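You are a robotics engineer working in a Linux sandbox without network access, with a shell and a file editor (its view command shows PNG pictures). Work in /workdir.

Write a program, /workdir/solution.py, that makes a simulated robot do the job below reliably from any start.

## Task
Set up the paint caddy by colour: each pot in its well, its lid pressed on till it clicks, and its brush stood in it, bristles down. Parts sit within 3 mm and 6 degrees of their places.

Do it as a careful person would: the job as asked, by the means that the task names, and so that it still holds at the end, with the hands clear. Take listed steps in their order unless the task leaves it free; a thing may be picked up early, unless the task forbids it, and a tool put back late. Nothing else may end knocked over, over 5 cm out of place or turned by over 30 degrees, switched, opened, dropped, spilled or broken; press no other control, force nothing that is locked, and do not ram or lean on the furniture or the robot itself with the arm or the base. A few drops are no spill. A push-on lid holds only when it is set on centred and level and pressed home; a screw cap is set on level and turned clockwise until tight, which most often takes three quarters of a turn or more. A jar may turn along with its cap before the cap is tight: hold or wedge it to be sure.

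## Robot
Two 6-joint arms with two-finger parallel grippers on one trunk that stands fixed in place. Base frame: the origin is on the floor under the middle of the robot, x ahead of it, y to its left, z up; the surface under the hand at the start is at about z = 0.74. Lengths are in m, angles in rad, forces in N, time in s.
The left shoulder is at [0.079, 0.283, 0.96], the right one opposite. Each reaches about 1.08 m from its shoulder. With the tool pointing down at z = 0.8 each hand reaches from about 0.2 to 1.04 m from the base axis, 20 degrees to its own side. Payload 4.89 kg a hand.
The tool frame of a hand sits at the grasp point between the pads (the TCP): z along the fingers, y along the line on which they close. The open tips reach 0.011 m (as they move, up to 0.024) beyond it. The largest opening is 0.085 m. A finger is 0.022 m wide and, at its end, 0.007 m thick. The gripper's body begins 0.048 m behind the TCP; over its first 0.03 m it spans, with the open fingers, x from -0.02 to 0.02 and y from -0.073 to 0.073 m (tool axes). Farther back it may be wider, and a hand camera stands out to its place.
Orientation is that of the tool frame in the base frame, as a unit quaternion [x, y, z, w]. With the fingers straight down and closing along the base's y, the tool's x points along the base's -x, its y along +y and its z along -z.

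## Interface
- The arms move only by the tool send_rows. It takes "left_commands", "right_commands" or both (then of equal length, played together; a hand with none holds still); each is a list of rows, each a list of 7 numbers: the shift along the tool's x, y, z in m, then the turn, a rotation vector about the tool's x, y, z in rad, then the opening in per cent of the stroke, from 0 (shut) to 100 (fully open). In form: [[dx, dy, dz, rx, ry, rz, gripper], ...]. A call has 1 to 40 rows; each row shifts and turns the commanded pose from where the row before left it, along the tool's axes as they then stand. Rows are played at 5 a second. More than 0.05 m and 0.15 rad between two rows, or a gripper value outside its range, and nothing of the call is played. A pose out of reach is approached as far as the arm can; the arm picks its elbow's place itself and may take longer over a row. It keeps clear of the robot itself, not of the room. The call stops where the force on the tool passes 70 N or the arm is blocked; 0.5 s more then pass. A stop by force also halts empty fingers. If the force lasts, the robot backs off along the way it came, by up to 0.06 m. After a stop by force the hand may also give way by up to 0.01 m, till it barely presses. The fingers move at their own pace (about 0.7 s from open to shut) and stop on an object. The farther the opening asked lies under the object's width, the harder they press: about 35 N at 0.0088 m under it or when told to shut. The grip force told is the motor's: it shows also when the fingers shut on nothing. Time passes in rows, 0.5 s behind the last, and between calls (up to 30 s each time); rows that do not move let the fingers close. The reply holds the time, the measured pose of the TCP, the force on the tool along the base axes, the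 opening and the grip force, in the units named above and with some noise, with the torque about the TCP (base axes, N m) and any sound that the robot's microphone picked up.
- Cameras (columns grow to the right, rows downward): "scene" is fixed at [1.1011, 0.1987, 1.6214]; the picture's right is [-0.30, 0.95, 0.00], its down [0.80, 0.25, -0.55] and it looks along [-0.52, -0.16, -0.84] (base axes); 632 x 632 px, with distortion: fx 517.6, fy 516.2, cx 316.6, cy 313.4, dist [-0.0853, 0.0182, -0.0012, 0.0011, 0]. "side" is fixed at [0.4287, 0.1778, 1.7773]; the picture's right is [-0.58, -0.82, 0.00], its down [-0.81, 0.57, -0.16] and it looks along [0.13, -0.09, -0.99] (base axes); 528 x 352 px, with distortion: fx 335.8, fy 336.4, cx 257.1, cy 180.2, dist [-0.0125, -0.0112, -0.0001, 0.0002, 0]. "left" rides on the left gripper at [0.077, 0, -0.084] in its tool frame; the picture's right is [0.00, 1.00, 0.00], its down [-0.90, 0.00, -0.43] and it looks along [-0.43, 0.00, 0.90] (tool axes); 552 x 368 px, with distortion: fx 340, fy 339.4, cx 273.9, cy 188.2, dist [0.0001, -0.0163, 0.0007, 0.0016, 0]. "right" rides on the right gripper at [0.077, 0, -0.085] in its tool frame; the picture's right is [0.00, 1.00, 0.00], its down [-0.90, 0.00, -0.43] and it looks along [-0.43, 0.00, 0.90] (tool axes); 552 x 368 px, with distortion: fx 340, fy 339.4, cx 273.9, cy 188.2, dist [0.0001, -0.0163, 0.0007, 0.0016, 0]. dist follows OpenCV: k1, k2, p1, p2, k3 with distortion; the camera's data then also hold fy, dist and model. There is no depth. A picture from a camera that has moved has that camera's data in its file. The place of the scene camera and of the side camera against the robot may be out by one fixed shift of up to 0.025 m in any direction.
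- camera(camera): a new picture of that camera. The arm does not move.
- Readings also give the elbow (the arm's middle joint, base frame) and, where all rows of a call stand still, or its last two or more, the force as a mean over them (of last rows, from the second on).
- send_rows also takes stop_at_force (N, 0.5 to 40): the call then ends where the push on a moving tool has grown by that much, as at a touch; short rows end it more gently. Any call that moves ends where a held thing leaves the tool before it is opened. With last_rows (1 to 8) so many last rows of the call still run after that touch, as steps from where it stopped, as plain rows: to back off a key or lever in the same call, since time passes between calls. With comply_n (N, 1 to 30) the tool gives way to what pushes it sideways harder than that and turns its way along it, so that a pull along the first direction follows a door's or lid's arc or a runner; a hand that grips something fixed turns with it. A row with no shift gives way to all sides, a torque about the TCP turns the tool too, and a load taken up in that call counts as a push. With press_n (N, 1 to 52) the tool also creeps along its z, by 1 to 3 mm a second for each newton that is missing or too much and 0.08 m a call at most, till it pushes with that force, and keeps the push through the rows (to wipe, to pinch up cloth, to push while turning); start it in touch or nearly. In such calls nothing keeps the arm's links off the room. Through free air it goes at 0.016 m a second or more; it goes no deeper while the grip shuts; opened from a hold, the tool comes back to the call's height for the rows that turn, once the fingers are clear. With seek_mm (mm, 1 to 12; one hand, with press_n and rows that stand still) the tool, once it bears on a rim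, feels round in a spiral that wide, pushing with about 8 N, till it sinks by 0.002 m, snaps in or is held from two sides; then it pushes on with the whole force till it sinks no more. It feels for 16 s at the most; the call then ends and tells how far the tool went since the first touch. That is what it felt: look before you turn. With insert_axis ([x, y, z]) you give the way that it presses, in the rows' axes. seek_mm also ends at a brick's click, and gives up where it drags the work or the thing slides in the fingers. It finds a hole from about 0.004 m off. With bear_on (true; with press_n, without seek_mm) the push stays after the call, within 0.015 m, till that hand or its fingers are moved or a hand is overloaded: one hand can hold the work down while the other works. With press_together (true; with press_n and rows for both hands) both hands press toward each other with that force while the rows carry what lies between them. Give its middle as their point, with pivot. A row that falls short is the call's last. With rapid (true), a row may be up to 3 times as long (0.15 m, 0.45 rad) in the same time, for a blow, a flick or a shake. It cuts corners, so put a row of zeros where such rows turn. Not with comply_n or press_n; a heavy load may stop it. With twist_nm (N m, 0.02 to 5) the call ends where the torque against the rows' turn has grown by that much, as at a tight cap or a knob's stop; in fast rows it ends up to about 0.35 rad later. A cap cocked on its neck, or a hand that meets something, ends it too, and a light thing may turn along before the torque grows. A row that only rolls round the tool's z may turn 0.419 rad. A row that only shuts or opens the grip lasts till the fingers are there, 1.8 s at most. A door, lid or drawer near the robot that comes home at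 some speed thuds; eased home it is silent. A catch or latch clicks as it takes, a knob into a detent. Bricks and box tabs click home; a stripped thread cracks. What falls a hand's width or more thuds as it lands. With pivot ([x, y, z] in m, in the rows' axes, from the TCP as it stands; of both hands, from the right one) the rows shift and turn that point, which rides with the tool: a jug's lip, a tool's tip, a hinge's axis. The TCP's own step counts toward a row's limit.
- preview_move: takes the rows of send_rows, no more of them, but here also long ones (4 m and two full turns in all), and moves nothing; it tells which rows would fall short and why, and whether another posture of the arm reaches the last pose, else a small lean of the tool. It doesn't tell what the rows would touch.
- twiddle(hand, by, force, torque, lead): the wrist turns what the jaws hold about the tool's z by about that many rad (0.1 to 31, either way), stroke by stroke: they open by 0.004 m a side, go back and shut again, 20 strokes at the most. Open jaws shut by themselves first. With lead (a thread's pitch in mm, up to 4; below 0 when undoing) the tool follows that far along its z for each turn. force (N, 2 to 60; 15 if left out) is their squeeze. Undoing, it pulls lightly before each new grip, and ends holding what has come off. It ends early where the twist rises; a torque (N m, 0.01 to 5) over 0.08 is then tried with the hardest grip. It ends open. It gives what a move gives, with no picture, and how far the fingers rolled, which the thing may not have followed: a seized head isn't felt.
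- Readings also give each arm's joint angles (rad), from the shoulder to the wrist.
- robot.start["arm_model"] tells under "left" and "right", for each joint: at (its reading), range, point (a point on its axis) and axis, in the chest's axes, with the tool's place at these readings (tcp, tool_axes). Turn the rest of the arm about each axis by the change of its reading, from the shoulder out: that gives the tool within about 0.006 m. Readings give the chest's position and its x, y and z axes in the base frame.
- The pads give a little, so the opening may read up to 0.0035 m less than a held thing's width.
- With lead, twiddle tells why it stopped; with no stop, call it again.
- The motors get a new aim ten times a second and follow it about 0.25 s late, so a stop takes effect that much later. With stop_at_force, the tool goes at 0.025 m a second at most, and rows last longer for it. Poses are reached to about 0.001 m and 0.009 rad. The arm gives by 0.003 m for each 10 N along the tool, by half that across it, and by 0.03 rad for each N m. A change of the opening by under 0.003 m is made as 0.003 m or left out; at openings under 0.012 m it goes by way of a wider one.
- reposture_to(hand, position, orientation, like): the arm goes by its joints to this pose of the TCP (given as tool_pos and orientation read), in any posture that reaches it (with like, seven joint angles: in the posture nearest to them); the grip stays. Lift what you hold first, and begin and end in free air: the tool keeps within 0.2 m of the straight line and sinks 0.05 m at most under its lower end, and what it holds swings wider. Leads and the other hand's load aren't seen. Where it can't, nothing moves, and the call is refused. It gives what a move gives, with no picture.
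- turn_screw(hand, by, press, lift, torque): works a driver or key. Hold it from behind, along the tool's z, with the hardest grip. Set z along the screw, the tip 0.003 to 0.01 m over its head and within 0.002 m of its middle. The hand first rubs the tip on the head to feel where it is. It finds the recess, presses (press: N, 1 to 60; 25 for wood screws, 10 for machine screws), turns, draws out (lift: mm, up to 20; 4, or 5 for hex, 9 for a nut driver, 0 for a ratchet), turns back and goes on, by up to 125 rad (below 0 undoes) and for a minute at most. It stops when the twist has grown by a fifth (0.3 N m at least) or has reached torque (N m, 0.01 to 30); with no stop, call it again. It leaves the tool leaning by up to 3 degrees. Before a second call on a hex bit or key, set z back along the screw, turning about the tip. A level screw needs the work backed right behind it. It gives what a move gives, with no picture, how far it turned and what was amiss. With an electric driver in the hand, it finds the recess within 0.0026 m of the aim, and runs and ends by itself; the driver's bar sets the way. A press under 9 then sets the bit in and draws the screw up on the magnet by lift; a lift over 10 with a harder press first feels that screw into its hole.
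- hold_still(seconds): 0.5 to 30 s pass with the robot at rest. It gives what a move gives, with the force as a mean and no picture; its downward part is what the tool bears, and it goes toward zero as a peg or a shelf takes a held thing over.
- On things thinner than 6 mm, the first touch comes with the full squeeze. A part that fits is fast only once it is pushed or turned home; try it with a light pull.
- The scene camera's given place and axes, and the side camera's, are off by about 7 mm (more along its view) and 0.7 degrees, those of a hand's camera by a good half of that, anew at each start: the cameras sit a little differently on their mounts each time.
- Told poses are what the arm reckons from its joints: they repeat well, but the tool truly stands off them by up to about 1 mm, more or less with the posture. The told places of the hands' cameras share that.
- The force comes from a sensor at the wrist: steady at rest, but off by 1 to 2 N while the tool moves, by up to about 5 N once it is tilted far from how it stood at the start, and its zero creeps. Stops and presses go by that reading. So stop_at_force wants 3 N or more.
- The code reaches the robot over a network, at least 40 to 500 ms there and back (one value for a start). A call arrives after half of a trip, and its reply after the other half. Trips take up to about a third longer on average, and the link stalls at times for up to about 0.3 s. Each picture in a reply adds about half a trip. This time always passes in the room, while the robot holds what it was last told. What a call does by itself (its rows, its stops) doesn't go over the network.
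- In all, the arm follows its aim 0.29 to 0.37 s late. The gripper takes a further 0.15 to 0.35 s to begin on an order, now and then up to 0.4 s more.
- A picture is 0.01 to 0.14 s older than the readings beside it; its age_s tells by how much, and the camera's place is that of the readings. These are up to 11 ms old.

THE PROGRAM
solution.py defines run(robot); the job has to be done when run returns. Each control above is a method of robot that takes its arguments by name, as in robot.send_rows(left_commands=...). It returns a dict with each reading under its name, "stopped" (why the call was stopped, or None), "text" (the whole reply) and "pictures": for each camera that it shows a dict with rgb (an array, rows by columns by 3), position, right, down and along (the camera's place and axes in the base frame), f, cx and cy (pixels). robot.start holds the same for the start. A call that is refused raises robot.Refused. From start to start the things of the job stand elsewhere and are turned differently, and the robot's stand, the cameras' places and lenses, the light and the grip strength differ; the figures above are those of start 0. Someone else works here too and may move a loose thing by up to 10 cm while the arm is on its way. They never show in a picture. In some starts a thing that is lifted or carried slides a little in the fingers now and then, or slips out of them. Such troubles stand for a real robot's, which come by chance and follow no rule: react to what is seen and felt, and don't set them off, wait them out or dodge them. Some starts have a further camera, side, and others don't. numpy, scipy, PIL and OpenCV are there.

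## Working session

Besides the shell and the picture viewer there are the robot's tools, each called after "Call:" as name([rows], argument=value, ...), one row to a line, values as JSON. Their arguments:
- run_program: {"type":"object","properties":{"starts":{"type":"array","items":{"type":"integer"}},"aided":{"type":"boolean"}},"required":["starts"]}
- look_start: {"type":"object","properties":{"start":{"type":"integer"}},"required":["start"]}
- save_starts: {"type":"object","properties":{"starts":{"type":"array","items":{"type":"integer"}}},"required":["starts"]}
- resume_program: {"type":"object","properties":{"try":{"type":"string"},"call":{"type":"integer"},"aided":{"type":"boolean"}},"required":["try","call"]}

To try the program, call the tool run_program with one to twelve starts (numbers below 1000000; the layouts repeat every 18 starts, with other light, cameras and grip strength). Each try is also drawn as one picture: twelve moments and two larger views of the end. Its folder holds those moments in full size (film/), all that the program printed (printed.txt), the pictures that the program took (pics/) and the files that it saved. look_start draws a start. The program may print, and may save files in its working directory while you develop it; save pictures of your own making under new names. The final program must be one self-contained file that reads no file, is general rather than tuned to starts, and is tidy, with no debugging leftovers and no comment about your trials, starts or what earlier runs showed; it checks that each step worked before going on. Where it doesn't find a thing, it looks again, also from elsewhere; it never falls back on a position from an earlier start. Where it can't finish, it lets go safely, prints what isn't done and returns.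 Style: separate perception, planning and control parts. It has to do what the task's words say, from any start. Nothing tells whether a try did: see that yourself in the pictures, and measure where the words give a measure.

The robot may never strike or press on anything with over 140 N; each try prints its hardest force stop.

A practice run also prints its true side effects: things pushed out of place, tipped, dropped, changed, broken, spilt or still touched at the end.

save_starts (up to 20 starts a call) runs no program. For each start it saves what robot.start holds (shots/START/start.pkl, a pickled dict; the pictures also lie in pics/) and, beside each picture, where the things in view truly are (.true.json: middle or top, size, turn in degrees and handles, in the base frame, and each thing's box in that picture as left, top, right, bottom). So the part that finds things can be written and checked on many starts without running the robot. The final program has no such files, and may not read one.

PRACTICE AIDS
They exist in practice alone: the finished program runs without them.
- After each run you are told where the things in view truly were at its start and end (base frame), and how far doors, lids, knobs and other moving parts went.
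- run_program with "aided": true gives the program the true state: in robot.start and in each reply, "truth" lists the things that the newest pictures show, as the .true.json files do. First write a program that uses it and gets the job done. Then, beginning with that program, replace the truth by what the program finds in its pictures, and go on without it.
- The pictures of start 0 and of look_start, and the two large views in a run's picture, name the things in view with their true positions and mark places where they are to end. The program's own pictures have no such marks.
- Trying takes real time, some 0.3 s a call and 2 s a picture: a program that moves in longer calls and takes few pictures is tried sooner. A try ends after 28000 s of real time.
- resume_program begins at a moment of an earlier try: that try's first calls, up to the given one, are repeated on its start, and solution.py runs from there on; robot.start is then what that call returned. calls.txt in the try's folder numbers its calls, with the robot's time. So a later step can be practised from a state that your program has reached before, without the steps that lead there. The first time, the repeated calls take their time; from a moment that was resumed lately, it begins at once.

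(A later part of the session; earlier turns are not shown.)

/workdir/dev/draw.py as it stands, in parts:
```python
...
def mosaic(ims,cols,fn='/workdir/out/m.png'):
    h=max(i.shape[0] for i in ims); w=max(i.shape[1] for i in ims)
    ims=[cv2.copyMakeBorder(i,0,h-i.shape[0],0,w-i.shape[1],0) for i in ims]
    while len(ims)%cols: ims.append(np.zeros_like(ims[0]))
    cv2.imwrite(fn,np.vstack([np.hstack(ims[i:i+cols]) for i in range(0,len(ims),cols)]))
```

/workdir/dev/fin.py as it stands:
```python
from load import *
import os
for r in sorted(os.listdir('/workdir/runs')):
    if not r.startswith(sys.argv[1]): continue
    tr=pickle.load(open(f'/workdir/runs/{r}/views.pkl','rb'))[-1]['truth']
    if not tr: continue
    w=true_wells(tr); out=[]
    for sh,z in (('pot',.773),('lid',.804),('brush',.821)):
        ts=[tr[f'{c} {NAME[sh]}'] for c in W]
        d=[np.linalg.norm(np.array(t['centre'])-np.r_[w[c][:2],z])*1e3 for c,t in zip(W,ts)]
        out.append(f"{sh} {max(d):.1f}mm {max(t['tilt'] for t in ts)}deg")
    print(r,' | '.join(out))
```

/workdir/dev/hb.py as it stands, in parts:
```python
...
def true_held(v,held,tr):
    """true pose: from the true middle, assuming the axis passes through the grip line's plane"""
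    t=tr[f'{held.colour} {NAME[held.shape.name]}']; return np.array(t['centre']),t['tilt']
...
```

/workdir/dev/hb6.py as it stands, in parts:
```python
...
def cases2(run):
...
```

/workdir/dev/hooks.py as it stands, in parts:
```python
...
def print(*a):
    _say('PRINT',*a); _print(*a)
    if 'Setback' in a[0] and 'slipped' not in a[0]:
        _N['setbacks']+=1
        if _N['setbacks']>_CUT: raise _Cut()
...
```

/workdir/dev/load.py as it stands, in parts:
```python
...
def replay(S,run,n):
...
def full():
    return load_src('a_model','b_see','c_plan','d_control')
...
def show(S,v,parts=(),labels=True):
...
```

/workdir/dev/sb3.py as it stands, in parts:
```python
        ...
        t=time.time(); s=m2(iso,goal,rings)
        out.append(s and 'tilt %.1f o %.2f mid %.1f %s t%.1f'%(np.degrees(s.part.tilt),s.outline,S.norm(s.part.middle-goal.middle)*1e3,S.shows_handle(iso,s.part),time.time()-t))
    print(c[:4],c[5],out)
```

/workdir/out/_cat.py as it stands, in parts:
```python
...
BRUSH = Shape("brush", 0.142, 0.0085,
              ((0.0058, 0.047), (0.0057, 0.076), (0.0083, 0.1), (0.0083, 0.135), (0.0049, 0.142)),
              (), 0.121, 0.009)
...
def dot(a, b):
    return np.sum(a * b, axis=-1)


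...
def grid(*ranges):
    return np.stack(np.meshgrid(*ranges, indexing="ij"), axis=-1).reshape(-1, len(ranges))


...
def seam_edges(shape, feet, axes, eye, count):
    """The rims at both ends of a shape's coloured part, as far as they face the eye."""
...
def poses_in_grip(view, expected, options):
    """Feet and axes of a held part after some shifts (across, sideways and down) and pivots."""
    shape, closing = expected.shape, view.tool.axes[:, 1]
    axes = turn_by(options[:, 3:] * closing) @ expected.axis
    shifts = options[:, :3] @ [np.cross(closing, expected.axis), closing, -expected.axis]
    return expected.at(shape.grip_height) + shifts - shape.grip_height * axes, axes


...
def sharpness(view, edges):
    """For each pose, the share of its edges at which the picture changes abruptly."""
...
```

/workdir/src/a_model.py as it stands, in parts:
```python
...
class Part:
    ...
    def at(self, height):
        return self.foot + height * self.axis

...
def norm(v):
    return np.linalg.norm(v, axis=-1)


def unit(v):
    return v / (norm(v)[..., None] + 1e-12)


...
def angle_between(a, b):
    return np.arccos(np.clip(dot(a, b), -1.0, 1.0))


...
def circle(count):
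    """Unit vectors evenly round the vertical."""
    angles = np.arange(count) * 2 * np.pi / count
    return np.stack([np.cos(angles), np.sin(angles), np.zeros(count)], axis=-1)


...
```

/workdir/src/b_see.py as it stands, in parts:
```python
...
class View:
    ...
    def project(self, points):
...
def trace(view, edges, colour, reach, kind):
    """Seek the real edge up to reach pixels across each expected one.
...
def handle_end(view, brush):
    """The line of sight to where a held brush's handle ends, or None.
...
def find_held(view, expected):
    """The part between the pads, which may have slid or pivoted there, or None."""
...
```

```bash
cd /workdir/dev; python3 fin.py 023; grep -B14 -A8 "met something" ../runs/023_start74/trace.txt | cut -c1-200; awk '/DROPPED orange brush/{p=1} p' ../runs/023_start74/trace.txt | grep -v -E "^  #" | head -50 | cut -c1-150
```

```text
023_start74 pot 1.8mm 0deg | lid 1.8mm 0deg | brush 2.3mm 0deg
023_start75 pot 1.2mm 0deg | lid 1.2mm 0deg | brush 2.4mm 0deg
023_start76 pot 1.4mm 0deg | lid 1.7mm 0deg | brush 1.9mm 0deg
023_start77 pot 1.6mm 0deg | lid 1.6mm 0deg | brush 2.5mm 1deg
023_start78 pot 1.8mm 0deg | lid 1.8mm 0deg | brush 2.2mm 2deg
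023_start79 pot 1.9mm 0deg | lid 1.9mm 0deg | brush 2.9mm 1deg
023_start80 pot 1.3mm 0deg | lid 1.3mm 0deg | brush 2.1mm 0deg
023_start81 pot 1.8mm 0deg | lid 1.8mm 0deg | brush 1.8mm 0deg
insert right
aim right
  #514 t900 r n2 d30.0 g0  pos [0.9297, -0.2226, 0.9705] F [0.0, -1.2, -2.0] w 0.0168 26.4 
  #515 t902 r n6 d173.5 g0  pos [0.8862, -0.0547, 0.9715] F [-0.1, -1.6, -1.1] w 0.0168 26.8 
  #516 t904 r n6 d164.3 g0  pos [0.7633, 0.0543, 0.9708] F [0.0, -0.8, -1.0] w 0.0168 26.7 
  #517 t906 r n1 d9.0 g0  pos [0.7628, 0.053, 0.9794] F [-0.7, -1.0, -2.0] w 0.0168 26.8 
  #518 cam right
   held in tool [-3.5, -0.2, 1.6] tilt 2.9 err [-7.0, -3.6, 13.2] true_tilt 4
   goal [0.7659, 0.0545, 0.749] err [-0.1, -1.5, 0.0] true_tilt 0
  #519 t907 r n1 d13.3 g0  pos [0.7627, 0.053, 0.9668] F [-0.7, -1.0, -0.5] w 0.0168 27.6 
  #520 t908 r n1 d0.9 g0  pos [0.7614, 0.0538, 0.9658] F [-0.5, -1.5, -0.8] w 0.0168 27.2 
  #521 t910 r n1 d15.8 g0 {'stop_at_force': 5} pos [0.7624, 0.0527, 0.9497] F [-0.4, -1.0, -1.0] w 0.0168 27.2 
  #522 t911 r n1 d4.7 g0 {'stop_at_force': 5} pos [0.7631, 0.0537, 0.9483] F [-0.4, -1.0, 2.7] w 0.0168 26.7 
  #523 t912 r n1 d8.3 g0 {'stop_at_force': 5} pos [0.7627, 0.0537, 0.9483] F [-0.4, -1.0, 0.4] w 0.0168 26.8 stopped in row 1 (right hand): FORCE
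PRINT Setback: the right hand has met something on its way.
  #524 t914 r n2 d50.0 g0  pos [0.7634, 0.0537, 0.9977] F [-0.9, -1.3, -1.2] w 0.0168 26.8 
insert right
aim right
  #525 t915 r n2 d31.6 g0  pos [0.7638, 0.0539, 0.9665] F [-0.5, -1.2, -0.8] w 0.0168 27.3 
  #526 t916 r n1 d25.1 g0  pos [0.7718, 0.0298, 0.9661] F [-0.2, -1.2, -1.7] w 0.0168 26.8 
  #527 cam right
   held in tool [1.5, -0.8, 4.5] tilt 5.6 err [-6.0, -3.8, 8.6] true_tilt 7
   goal [0.7656, 0.0548, 0.749] err [-0.4, -1.2, 0.0] true_tilt 0
   DROPPED orange brush near [ 0.78  -0.229  0.836]
PRINT Setback: the orange brush has slipped (practice drop).
search orange brush
search_at orange brush 
   looked [0.782, -0.228, 0.78] 4
   exactly None truth ([0.747, -0.17, 0.748], 'tilt', 88, 'yaw', -142.0)
   rough [[0.731, -0.152, 0.751]] truth ([0.747, -0.17, 0.748], 'tilt', 88, 'yaw', -142.0)
   looked [0.731, -0.152, 0.751] 4
   exactly orange brush truth ([0.747, -0.17, 0.748], 'tilt', 88, 'yaw', -142.0)
   noted orange brush [ 0.745 -0.171  0.748] [-0.6   0.8   0.04] astray err [-1.7, -1.0, -0.3] true_tilt 88
retrieve orange brush
   retrieval right lean 39 slant 49 then None
   grasped o0.98 m0.00 x0.00 tilt 89. slant 49
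insert right
aim right
   held in tool [-18.3, -0.6, 19.3] tilt 4.1 err [9.7, 3.5, -4.3] true_tilt 1
   goal [0.7133, -0.0148, 0.749] err [-0.7, -0.8, 0.0] true_tilt 0
   lined up: foot-goal [0.4, 0.5, 70.1] tilt 0.0
aim right
   held in tool [-17.9, -0.9, 18.9] tilt 0.1 err [9.3, 2.5, -4.9] true_tilt 4
   goal [0.7132, -0.0149, 0.749] err [-0.8, -0.9, 0.0] true_tilt 0
   lined up: foot-goal [-0.1, 0.2, 70.8] tilt 0.1
aim right
   held in tool [-21.0, -1.2, 21.2] tilt 5.1 err [9.0, 2.3, -4.6] true_tilt 5
   goal [0.7127, -0.0149, 0.749] err [-1.3, -0.9, 0.0] true_tilt 0
   lined up: foot-goal [0.8, 0.0, 70.2] tilt 0.3
aim right
   held in tool [-24.0, -1.2, 23.7] tilt 6.5 err [7.5, 1.3, -2.0] true_tilt 1
   held in tool [-26.9, -0.9, 24.6] tilt 12.1 err [-0.5, -1.1, 2.0] true_tilt 7
   held in tool [-26.7, -0.8, 24.1] tilt 2.0 err [0.2, -1.2, 2.1] true_tilt 20
find_caddy right
   held in tool [-25.7, -0.1, 25.2] tilt 75.4 err [0.1, -0.5, -1.1] true_tilt 58
   held in tool [-26.3, -0.6, 24.9] tilt 1.0 err [1.4, -0.6, 1.6] true_tilt 17
find_caddy right
   held in tool [-24.9, -1.5, 24.8] tilt 69.7 err [1.4, -1.2, -4.3] true_tilt 58
PRINT Setback: the place of the orange brush can't be made out.
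put_back right
PRINT Setback: the orange brush can't be brought to its place as it is held.
insert right
aim right
   held in tool [-25.6, -0.8, 24.2] tilt 0.4 err [4.4, 1.1, -0.1] true_tilt 12
   goal [0.7113, -0.0158, 0.749] err [-1.7, -1.8, 0.0] true_tilt 0
   lined up: foot-goal [0.1, 0.9, 71.1] tilt 0.2
aim right
   held in tool [-26.2, -1.0, 25.2] tilt 3.3 err [7.2, 1.8, 0.1] true_tilt 14
find_caddy right
   held in tool [-25.1, -1.6, 25.7] tilt 63.7 err [1.6, -1.3, -8.1] true_tilt 55
   held in tool [-27.7, -0.7, 26.0] tilt 6.1 err [4.6, 0.6, 0.1] true_tilt 9
   held in tool [-28.3, -0.5, 26.9] tilt 3.4 err [2.7, 0.1, 0.7] true_tilt 15
find_caddy right
```

```bash
cd /workdir/dev; awk '/DROPPED green brush/{p=1} p' ../runs/023_start81/trace.txt | awk '/^retrieve/{p=1} p' | head -64 | cut -c1-170;  awk '/DROPPED blue brush/{p=1} p' ../runs/023_start76/trace.txt | grep -v -E "^  #" | head -30 | cut -c1-150
```

```text
retrieve green brush
   retrieval right lean 39 slant 49 then None
  #475 t707 r n11 d147.7 g100  pos [0.6883, -0.1088, 0.9856] F [1.7, 1.1, -0.5] w 0.0848 0.0 
  #476 t708 r n5 d185.1 g100  pos [0.6887, -0.1085, 0.8001] F [1.3, 1.6, -1.0] w 0.0848 0.1 
  #477 t710 r n1 d0.0 g40  pos [0.6887, -0.1086, 0.8004] F [1.1, 1.6, -0.8] w 0.0344 0.1 
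  #478 t712 r n1 d25.5 g40 {'stop_at_force': 5} pos [0.6885, -0.1086, 0.7751] F [1.2, 1.0, -1.1] w 0.0344 0.1 
  #479 t713 r n1 d6.2 g40 {'stop_at_force': 5} pos [0.6886, -0.1086, 0.7693] F [1.4, 0.9, -0.7] w 0.0344 0.0 
  #480 cam right
  #481 t715 r n1 d0.0 g0  pos [0.6886, -0.1086, 0.7693] F [1.4, 0.9, -0.7] w 0.0155 36.8 
  #482 t716 r n2 d60.0 g0  pos [0.688, -0.1089, 0.8287] F [1.2, 1.1, -1.8] w 0.0155 37.2 
   grasped o0.98 m0.00 x0.00 tilt 86. slant 49
insert right
aim right
  #483 t718 r n4 d105.0 g0  pos [0.6884, -0.1088, 0.934] F [1.3, 1.0, -1.7] w 0.0155 36.9 
  #484 t724 r n26 d62.6 g0  pos [0.6711, -0.0305, 0.9343] F [0.0, 2.3, -1.4] w 0.0155 37.3 
  #485 t724 r n1 d10.9 g0  pos [0.6719, -0.029, 0.9443] F [-0.6, 1.9, -1.8] w 0.0155 36.8 
  #486 cam right
PRINT Setback: the green brush can't be made out in the fingers.
  #487 t726 r n2 d50.0 g0  pos [0.6723, -0.0291, 0.9936] F [-0.4, 1.9, -1.4] w 0.0155 36.3 
put_back right
PRINT Setback: the green brush can't be brought to its place as it is held.
insert right
aim right
  #488 t727 r n2 d48.5 g0  pos [0.6724, -0.0289, 0.946] F [-0.5, 2.2, -1.0] w 0.0155 36.6 
  #489 t728 r n3 d75.2 g0  pos [0.7007, -0.0986, 0.9446] F [-0.2, 2.3, -1.0] w 0.0155 36.6 
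  #490 cam right
PRINT Setback: the green brush can't be made out in the fingers.
  #491 t730 r n2 d50.0 g0  pos [0.7004, -0.0984, 0.9945] F [0.0, 2.1, -1.5] w 0.0155 36.9 
insert right
aim right
  #492 t732 r n2 d49.4 g0  pos [0.7004, -0.0984, 0.9453] F [0.3, 1.4, -1.4] w 0.0155 36.7 
  #493 t733 r n3 d74.8 g0  pos [0.6716, -0.0298, 0.945] F [-0.7, 1.5, -0.6] w 0.0155 36.4 
  #494 cam right
PRINT Setback: the green brush can't be made out in the fingers.
  #495 t734 r n2 d50.0 g0  pos [0.6718, -0.0297, 0.9947] F [-0.1, 1.7, -1.3] w 0.0155 35.9 
put_back right
PRINT Setback: the green brush can't be brought to its place as it is held.
insert right
aim right
  #496 t736 r n2 d49.6 g0  pos [0.6719, -0.0292, 0.9455] F [-0.8, 2.0, -1.1] w 0.0155 37.1 
  #497 t737 r n3 d75.1 g0  pos [0.7003, -0.0991, 0.9452] F [-0.8, 2.4, -0.9] w 0.0155 36.4 
  #498 cam right
PRINT Setback: the green brush can't be made out in the fingers.
  #499 t738 r n2 d50.0 g0  pos [0.7005, -0.0989, 0.9949] F [-0.9, 2.2, -1.7] w 0.0155 36.9 
insert right
aim right
  #500 t740 r n2 d49.8 g0  pos [0.7002, -0.0988, 0.9453] F [-0.1, 2.4, -1.4] w 0.0155 36.8 
  #501 t741 r n3 d75.0 g0  pos [0.6724, -0.0297, 0.9445] F [-0.5, 1.7, -1.9] w 0.0155 36.9 
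  #502 cam right
PRINT Setback: the green brush can't be made out in the fingers.
  #503 t742 r n2 d50.0 g0  pos [0.6724, -0.0292, 0.9946] F [-0.3, 2.1, -1.3] w 0.0155 36.7 
put_back right
PRINT Setback: the green brush can't be brought to its place as it is held.
insert right
aim right
  #504 t744 r n2 d49.5 g0  pos [0.6723, -0.0292, 0.9454] F [-0.3, 2.8, -0.9] w 0.0155 36.5 
  #505 t745 r n3 d75.1 g0  pos [0.7009, -0.0989, 0.9449] F [-0.3, 2.2, -1.5] w 0.0155 37.1 
  #506 cam right
PRINT Setback: the green brush can't be made out in the fingers.
  #507 t747 r n2 d50.0 g0  pos [0.701, -0.0987, 0.9946] F [-0.4, 1.5, -1.9] w 0.0155 36.3 
insert right
aim right
  #508 t748 r n2 d49.5 g0  pos [0.7009, -0.0988, 0.9457] F [-0.1, 1.9, -1.0] w 0.0155 36.6 
  #509 t749 r n3 d75.2 g0  pos [0.6715, -0.0289, 0.9454] F [-0.1, 2.2, -1.0] w 0.0155 36.7 
   DROPPED blue brush near [ 0.685 -0.039  0.911]
PRINT Setback: the blue brush has slipped (practice drop).
search blue brush
search_at blue brush 
   looked [0.684, -0.039, 0.78] 4
   exactly None truth ([0.619, -0.105, 0.748], 'tilt', 88, 'yaw', 53.0)
   rough [[0.594, -0.083, 0.75]] truth ([0.619, -0.105, 0.748], 'tilt', 88, 'yaw', 53.0)
   looked [0.594, -0.083, 0.75] 4
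   exactly blue brush truth ([0.619, -0.105, 0.748], 'tilt', 88, 'yaw', 53.0)
   noted blue brush [ 0.618 -0.104  0.747] [-0.75  0.65  0.04] astray err [-1.1, 1.4, -0.9] true_tilt 88
retrieve blue brush
   retrieval right lean 39 slant 49 then None
   grasped o0.95 m0.00 x0.00 tilt 87. slant 49
insert right
aim right
   held in tool [-0.3, 1.9, 18.9] tilt 2.6 err [-0.7, 0.5, -0.2] true_tilt 2
   goal [0.6378, 0.058, 0.749] err [-0.2, 2.0, -1.0] true_tilt 0
   lined up: foot-goal [0.1, -0.2, 70.3] tilt 0.4
confirm right blue brush
   placed? blue brush True 1 err [-1.2, 1.0, -1.0] true_tilt 5 top [0.0, 0.0, 0.0]
install yellow brush
hover yellow brush
   grip right lean 0 roll 1.49 gap 29.9 err [-1.4, -0.3, 0.0] true_tilt 0
   grasped o0.81 m0.00 x0.00 tilt 0.2 slant 0
insert right
aim right
   held in tool [0.9, 1.4, 15.0] tilt 0.8 err [-1.8, 0.3, 0.2] true_tilt 1
   goal [0.6176, 0.1424, 0.749] err [-1.4, 0.4, 0.0] true_tilt 0
   lined up: foot-goal [-0.1, 0.8, 70.6] tilt 0.2
confirm right yellow brush
```

```bash
cd /workdir/dev; grep -n -E "cam right" ../runs/023_start74/trace.txt | awk -F'#' '{print $2}' | awk '$1>505 && $1<640{printf "%s ",$1}'; echo; awk '/DROPPED orange brush/{p=1} p' ../runs/023_start74/trace.txt | grep -B1 "held in tool" | grep cam | head -6;  awk '/DROPPED blue brush/{p=1} p' ../runs/023_start76/trace.txt | grep -B1 "held in tool" | grep cam | head -1; sed -n '/#503 /,/#514 /p' ../runs/023_start74/trace.txt | cut -c1-170; cat hb6.py | head -50
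```

```text
507 511 518 527 540 552 555 559 568 571 574 577 580 583 586 589 595 601 613 622 632 635 638 
  #601 cam right
  #613 cam right
  #622 cam right
  #632 cam right
  #635 cam right
  #638 cam right
  #619 cam right
  #503 t885 r n4 d159.8 g40  pos [0.8059, -0.1062, 0.9343] F [-1.0, -0.8, -0.9] w 0.0344 0.0 
  #504 cam right
   placed? green brush True 1 err [1.7, 0.1, -1.0] true_tilt 5 top [0.0, 0.0, 0.0]
install yellow brush
hover yellow brush
  #505 t887 r n1 d36.7 g40  pos [0.8064, -0.1062, 0.9701] F [-0.5, -1.3, -1.9] w 0.0344 0.0 
  #506 t889 r n5 d168.9 g40  pos [0.931, -0.2218, 0.9717] F [-0.4, -0.3, -1.2] w 0.0344 0.0 
  #507 cam right
   grip right lean 17 roll 0.06 gap 69.9 err [-0.6, -1.8, 0.0] true_tilt 0
  #508 t891 r n1 d29.2 g40  pos [0.9307, -0.2224, 0.943] F [0.0, -1.0, -0.8] w 0.0344 0.2 
  #509 t894 r n2 d56.0 g40 {'stop_at_force': 5} pos [0.93, -0.2219, 0.8867] F [-0.3, -0.8, -0.8] w 0.0344 0.1 
  #510 t895 r n1 d5.7 g40 {'stop_at_force': 5} pos [0.9301, -0.2233, 0.881] F [-0.5, -0.8, -1.0] w 0.0344 0.2 
  #511 cam right
  #512 t897 r n1 d0.0 g0  pos [0.9301, -0.2233, 0.8811] F [-0.6, -0.7, -0.8] w 0.0168 26.7 
  #513 t899 r n3 d60.0 g0  pos [0.93, -0.2227, 0.9413] F [-0.1, -0.7, -2.0] w 0.0168 27.3 
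   grasped o0.76 m0.00 x0.00 tilt 3.6 slant 17
insert right
aim right
  #514 t900 r n2 d30.0 g0  pos [0.9297, -0.2226, 0.9705] F [0.0, -1.2, -2.0] w 0.0168 26.4 
from hb import *
import os, pickle, ast
def cases2(run):
    n=None; out=[]; cur=None; sl=0
    for l in open(f'/workdir/runs/{run}/trace.txt'):
        m=re.match(r'  #(\d+) cam',l)
        if m: n=int(m[1])
        m=re.match(r'install (\w+) (\w+)',l)
        if m: cur=m[2]
        if l.startswith('   grasped'): first=True; sl=int(l.split()[-1])
        if l.startswith('   held in tool') and cur=='brush': out.append([run,n,first,sl,None]); first=False
        m=re.match(r'   goal .* err (\[.*\])',l)
        if m and cur=='brush': out[-1][4]=np.array(ast.literal_eval(m[1]))
    return out
def dataset():
    f='/workdir/out/hb6.pkl'
    return [c for r in sorted(os.listdir('/workdir/runs')) if r>='018' and os.path.exists(f'/workdir/runs/{r}/trace.txt') for c in cases2(r) if c[2] and c[4] is not None]
if __name__=='__main__':
    for run,n,first,sl,g in dataset():
        v,held,tr=replay(S,run,n); c,tilt=true_held(v,held,tr)
        f=S.find_held(v,held)
        side=v.tool.axes[:,1]; M=np.array([np.cross(side,[0,0,1]),side,[0,0,1]])
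        e0=M@((held.middle-c)*1e3); e1=f and M@((f.middle-c)*1e3)
        if S.norm(e0)>3.5 or sl>20: print(run,n,'sl',sl,'lid',(M@g).round(1)[:2],'exp',e0.round(1),round(np.degrees(held.tilt),1),'found',f and (e1.round(1),round(np.degrees(f.tilt),1)),'true',tilt)
```

```bash
cd /workdir/dev; cat > hv.py <<'EOF'
from load import *; from draw import *
S=full()
ims=[]
for a in sys.argv[1:]:
    run,n=a.split(':'); v,held,tr=replay(S,run,int(n))
    t=tr[f'{held.colour} chubby brush']
    f=S.find_held(v,held); sight=S.handle_end(v,held)
    eye=S.unit(v.eye-held.at(.047))
    print(a,'exp err',((held.middle-t['centre'])*1e3).round(1),'tilt %.1f'%np.degrees(held.tilt),'found',f and (((f.middle-t['centre'])*1e3).round(1),round(np.degrees(f.tilt),1)),'true',t['tilt'],'endon %.2f'%S.angle_between(eye,held.axis),'sight',sight is not None)
    im=show(S,v,[],False)
    for p,col in ((held,(255,0,255)),(f,(255,255,0))):
        if p:
            for fn in (S.outline_edges,S.seam_edges):
                e=fn(p.shape,p.foot[None],p.axis[None],v.eye,48)
                for q in v.project(e.points[e.valid]): cv2.circle(im,tuple(np.rint(q*8).astype(int)),6,col,-1,cv2.LINE_AA,3)
    if sight is not None:
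        q=v.project((v.eye+.1*sight)[None])[0].astype(int); cv2.line(im,(q[0]-30,q[1]),(q[0]-18,q[1]),(0,0,0),1)
    ims.append(cv2.resize(im[:,176:376],None,fx=2,fy=2))
mosaic(ims,min(len(ims),4))
EOF
python3 hv.py 023_start74:518 023_start74:527 023_start74:601 023_start74:613 023_start81:486 023_start81:490 023_start76:619 023_start74:632
```

```text
023_start74:518 exp err [-5.4 -2.7 -0.3] tilt 0.2 found (array([-7. , -3.6, 13.2]), np.float64(2.9)) true 4 endon 0.66 sight True
023_start74:527 exp err [-7.5 -4.  13. ] tilt 0.1 found (array([-6. , -3.8,  8.6]), np.float64(5.6)) true 7 endon 0.75 sight True
023_start74:601 exp err [-1.  -0.1  0.3] tilt 0.1 found (array([ 9.7,  3.5, -4.3]), np.float64(4.1)) true 1 endon 1.15 sight True
023_start74:613 exp err [ 9.8  3.  -4.8] tilt 0.2 found (array([ 9.3,  2.5, -4.9]), np.float64(0.1)) true 4 endon 1.08 sight True
023_start81:486 exp err [ 1.5  1.4 -0.8] tilt 0.3 found None true 2 endon 1.20 sight True
023_start81:490 exp err [ 1.2  1.  -1.5] tilt 0.2 found None true 2 endon 1.20 sight True
023_start76:619 exp err [ 2.1 -0.4  1.3] tilt 0.4 found (array([-0.7,  0.5, -0.2]), np.float64(2.6)) true 2 endon 0.99 sight True
023_start74:632 exp err [ 9.6  2.1 -3.2] tilt 0.3 found (array([ 7.5,  1.3, -2. ]), np.float64(6.5)) true 1 endon 1.17 sight True
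```

View /workdir/out/m.png

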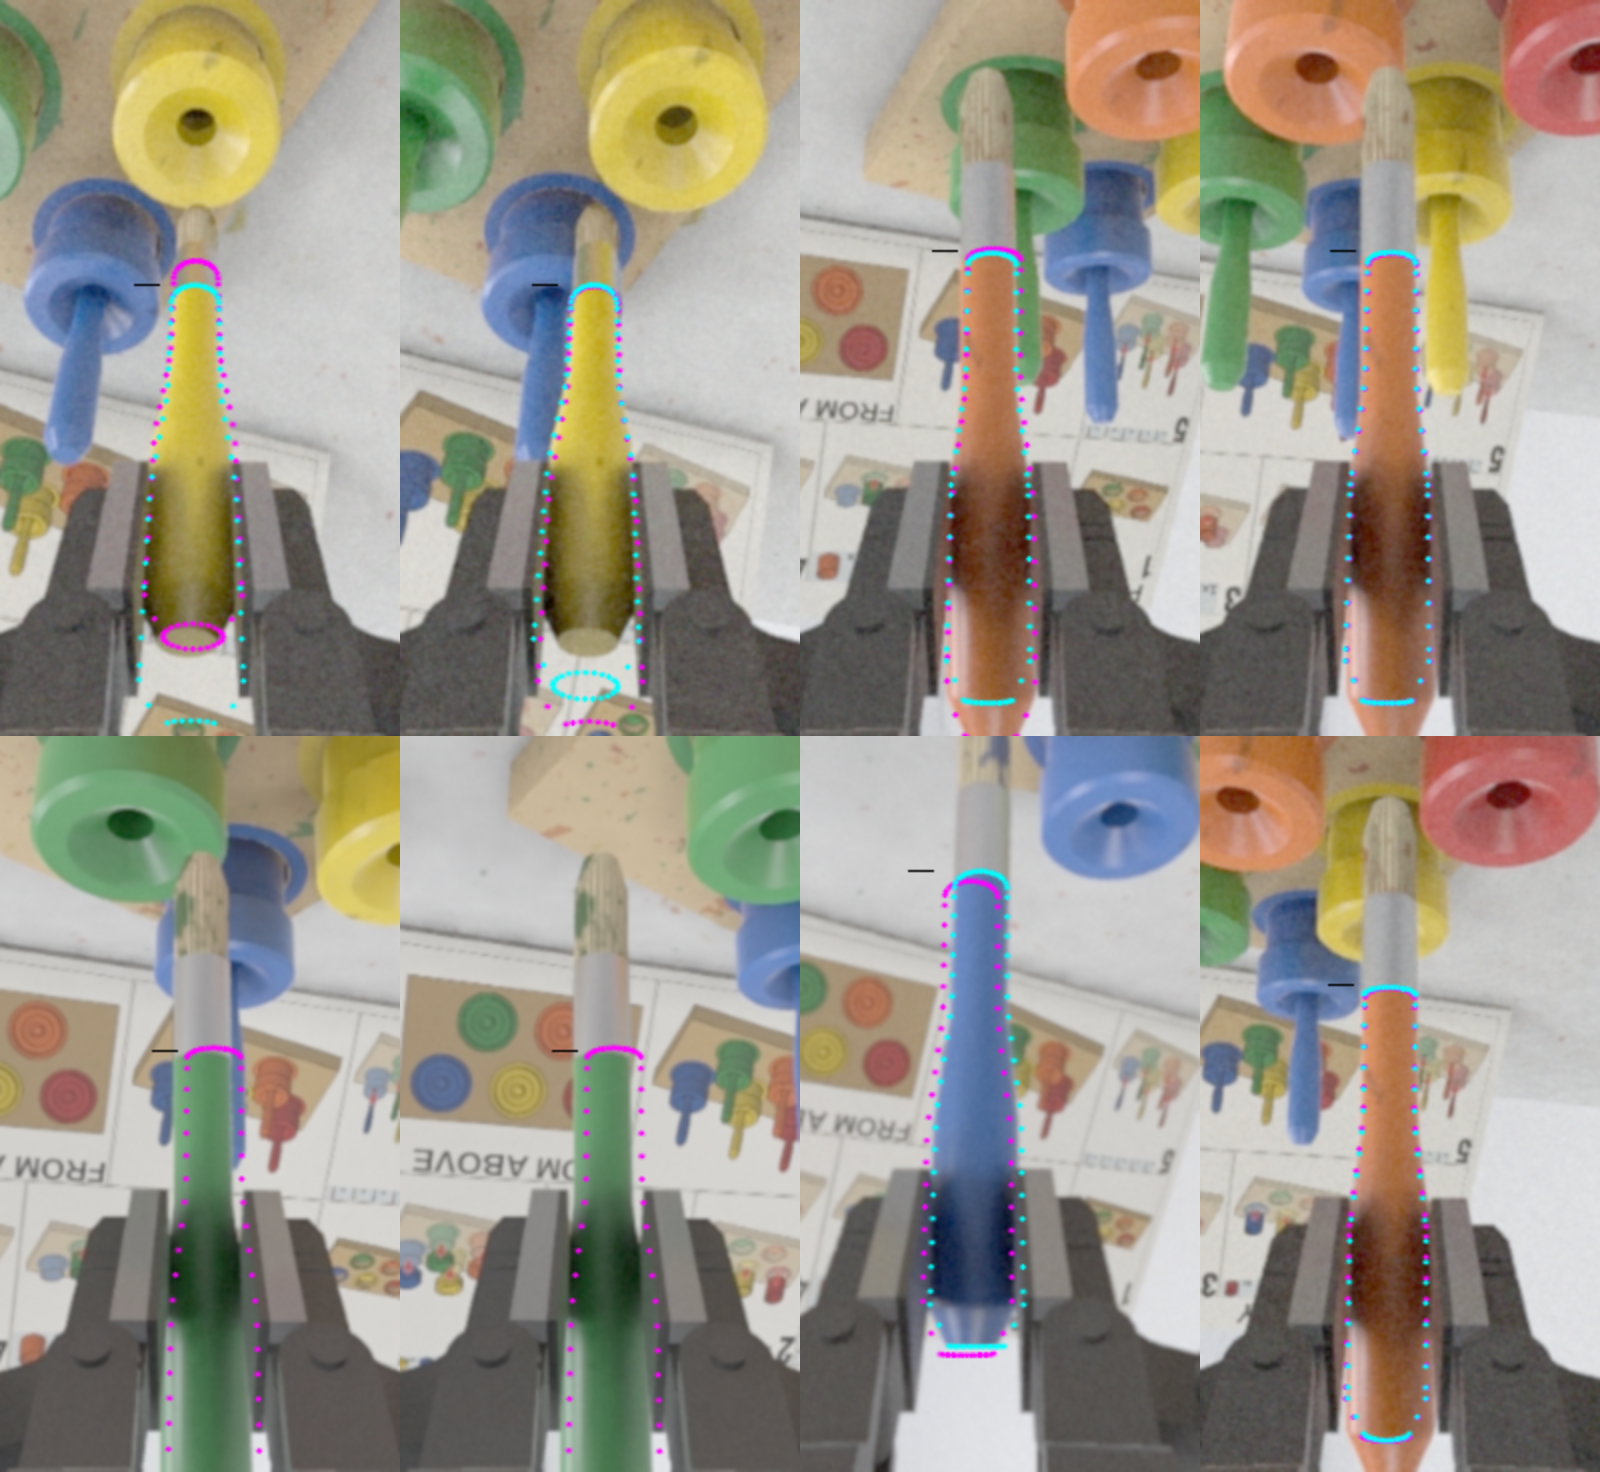

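```bash
cd /workdir/dev; cat hb.py | head -30; cat > hb7.py <<'EOF'
from hb import *
import os, pickle, ast
from hb6 import cases2
def dataset():
    return [c for r in sorted(os.listdir('/workdir/runs')) if r>='018' and os.path.exists(f'/workdir/runs/{r}/trace.txt') for c in cases2(r) if c[2]]
if __name__=='__main__':
    out=[]
    for run,n,first,sl,g in dataset():
        v,held,tr=replay(S,run,n)
        if not tr: continue
        c,tilt=true_held(v,held,tr)
        f=S.find_held(v,held)
        side=v.tool.axes[:,1]; M=np.array([np.cross(side,[0,0,1]),side,[0,0,1]])
        e0=M@((held.middle-c)*1e3); e1=f and M@((f.middle-c)*1e3)
        out.append((run,n,sl,e0,e1,f and np.degrees(f.tilt),tilt))
    pickle.dump(out,open(sys.argv[1],'wb'))
    E=np.array([o[4] for o in out if o[4] is not None]); print(len(out),len(E),E.std(0).round(2),E.mean(0).round(2))
    for o in out:
        if o[4] is None or S.norm(o[4])>4 or S.norm(o[3])>5: print(o[0],o[1],'sl',o[2],'exp',o[3].round(1),'found',None if o[4] is None else (o[4].round(1),round(o[5],1)),'true',o[6])
EOF
time python3 hb7.py ../out/hb7_a.pkl
```

```text
"""held-brush test set"""
from load import *; from draw import *
import re
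S=full()
def cases(run,what='brush'):
    n=None; out=[]; cur=None
    for l in open(f'/workdir/runs/{run}/trace.txt'):
        m=re.match(r'  #(\d+) cam',l)
        if m: n=int(m[1])
        m=re.match(r'install (\w+) (\w+)',l)
        if m: cur=m[2]; first=True
        if l.startswith('   grasped'): first=True
        if l.startswith('   held in tool') and cur==what: out.append((run,n,first)); first=False
    return out
def true_held(v,held,tr):
    """true pose: from the true middle, assuming the axis passes through the grip line's plane"""
    t=tr[f'{held.colour} {NAME[held.shape.name]}']; return np.array(t['centre']),t['tilt']
if __name__=='__main__':
    ims=[]
    for s in sys.argv[1:]:
        for run,n,first in cases(f'018_start{s}'):
            if not first: continue
            v,held,tr=replay(S,run,n); c,tilt=true_held(v,held,tr)
            f=S.find_held(v,held)
            e=(f.middle-c)*1e3
            if S.norm(e)>4:
                print(run,n,held.colour,'before',((held.middle-c)*1e3).round(1),'after',e.round(1),round(np.degrees(f.tilt),1),tilt)
                ims.append(overlay(S,v,[(held,(255,0,0)),(f,(255,0,255))],sc=3,pad=22))
    mosaic(ims[:12],6)
274 272 [1.63 1.09 1.24] [-0.07 -0.29  0.41]
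018_start36 514 sl 0 exp [-5.3 -0.2  0.1] found (array([-2.5, -0.5,  1.1]), np.float64(3.3)) true 3
018_start38 551 sl 44 exp [ 1.8 -1.6  1.7] found None true 1
018_start41 1382 sl 44 exp [-0.2  0.8  3.5] found None true 1
019_start49 497 sl 0 exp [-5.3  0.3  0. ] found (array([-1.8, -0.6,  0.7]), np.float64(3.2)) true 2
019_start50 460 sl 26 exp [-5.3 -0.4 -0. ] found (array([-7.1, -2.1,  8.6]), np.float64(6.0)) true 4
019_start51 468 sl 9 exp [-5.7 -0.3 -0. ] found (array([-1.9, -1. ,  1.1]), np.float64(4.1)) true 3
019_start57 410 sl 9 exp [-5.7  0.   0.3] found (array([-0.7,  0.5, -0. ]), np.float64(3.1)) true 3
019_start58 499 sl 0 exp [-5.4  0.4  0.1] found (array([-0.5,  1.7,  1.2]), np.float64(3.1)) true 3
020_start66 508 sl 9 exp [-5.7  0.2  0.1] found (array([-1.3,  0.1,  1. ]), np.float64(3.5)) true 3
020_start66 533 sl 17 exp [-6.  -0.3  0.4] found (array([-1.4, -0.4,  0.7]), np.float64(4.0)) true 3
021_start71 369 sl 0 exp [ 5.  -0.6  0.3] found (array([ 2.1, -0.6, -0. ]), np.float64(3.5)) true 4
022_start68 552 sl 21 exp [ 5.1 -0.5 -0.3] found (array([ 0.7,  0.2, -0.4]), np.float64(3.2)) true 4
022_start73 402 sl 0 exp [-5.2 -0.9  0.1] found (array([-1.9,  0.4,  1.7]), np.float64(3.1)) true 3
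023_start74 518 sl 17 exp [-6.  -0.4 -0.3] found (array([-7.8, -0.5, 13.2]), np.float64(2.9)) true 4
023_start74 601 sl 49 exp [-1.   0.3  0.3] found (array([10.3, -0.3, -4.3]), np.float64(4.1)) true 1
023_start75 777 sl 0 exp [-5.1 -0.   0.6] found (array([-2.4,  1.1,  2.4]), np.float64(3.3)) true 3
023_start79 632 sl 49 exp [ 2.1 -0.4  2.8] found (array([ 4.3, -1. , -0.1]), np.float64(0.5)) true 2
real	0m53.764s
user	1m18.695s
sys	0m3.618s
```

```bash
cd /workdir/dev; cat > hb8.py <<'EOF'
from hb import *
from _cat import *
for a in sys.argv[1:]:
    run,n=a.split(':'); view,expected,tr=replay(S,run,int(n)); c,tilt=true_held(view,expected,tr)
    sight = handle_end(view, expected)
    options = grid((-0.005, 0, 0.005), np.arange(-0.003, 0.0031, 0.0006), np.arange(-0.016, 0.0301, 0.0005), np.arange(-0.6, 0.601, 0.01))
    feet, axes = poses_in_grip(view, expected, options)
    radius, height = BRUSH.profile[0]
    ends = feet + height * axes + radius * unit(np.cross(axes, np.cross(view.eye - feet, axes)))
    fitting = np.abs(dot(ends - view.eye, np.cross(sight, view.tool.axes[:, 1]))) < 0.0004
    feet, axes,options = feet[fitting], axes[fitting],options[fitting]
    score = sharpness(view, seam_edges(BRUSH, feet, axes, view.eye, 48))
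    tot=score - 0.3 * np.tanh(norm(options * (200, 50, 30, 10)))
    err=norm(feet+.071*axes-c)
    print(a)
    for name,i in (('best',tot.argmax()),('best near truth',np.argmax(tot-9*(err>.004)))):
        print('  ',name,(options[i]*1e3).round(1),score[i].round(2),tot[i].round(2),(err[i]*1e3).round(1))
EOF
python3 hb8.py 019_start50:460 023_start74:518 018_start38:551 018_start41:1382 023_start79:632; python3 hv.py 019_start50:460 018_start38:551 018_start41:1382 023_start79:632
```

```text
019_start50:460
   best [  0.   -1.2  -6.  -40. ] 0.86 0.73 7.1
   best near truth [  5.   -0.6  -2.5 -20. ] 0.9 0.67 2.8
023_start74:518
   best [  0.  -0. -14.  50.] 0.93 0.76 16.2
   best near truth [  0.   -0.6  -2.  -90. ] 0.97 0.75 2.7
018_start38:551
   best [  0.   -1.2 -16.  110. ] 0.63 0.38 18.5
   best near truth [  0.   -1.2 -16.  110. ] 0.63 0.38 18.5
018_start41:1382
   best [  0.    0.6 -10.5 130. ] 0.73 0.46 16.0
   best near truth [  5.    2.4   2.5 120. ] 0.43 0.15 3.7
023_start79:632
   best [  0.   -0.6   2.5 -20. ] 1.0 0.94 3.3
   best near truth [  0.   -0.6   2.5 -20. ] 1.0 0.94 3.3
019_start50:460 exp err [-4.7 -2.4 -0. ] tilt 0.2 found (array([-5.8, -4.6,  8.6]), np.float64(6.0)) true 4 endon 0.75 sight True
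018_start38:551 exp err [-0.2  2.4  1.7] tilt 0.2 found None true 1 endon 0.10 sight True
018_start41:1382 exp err [ 0.  -0.8  3.5] tilt 0.1 found None true 1 endon 0.10 sight True
023_start79:632 exp err [2.1 0.6 2.8] tilt 0.3 found (array([ 4.3,  1. , -0.1]), np.float64(0.5)) true 2 endon 1.00 sight True
```

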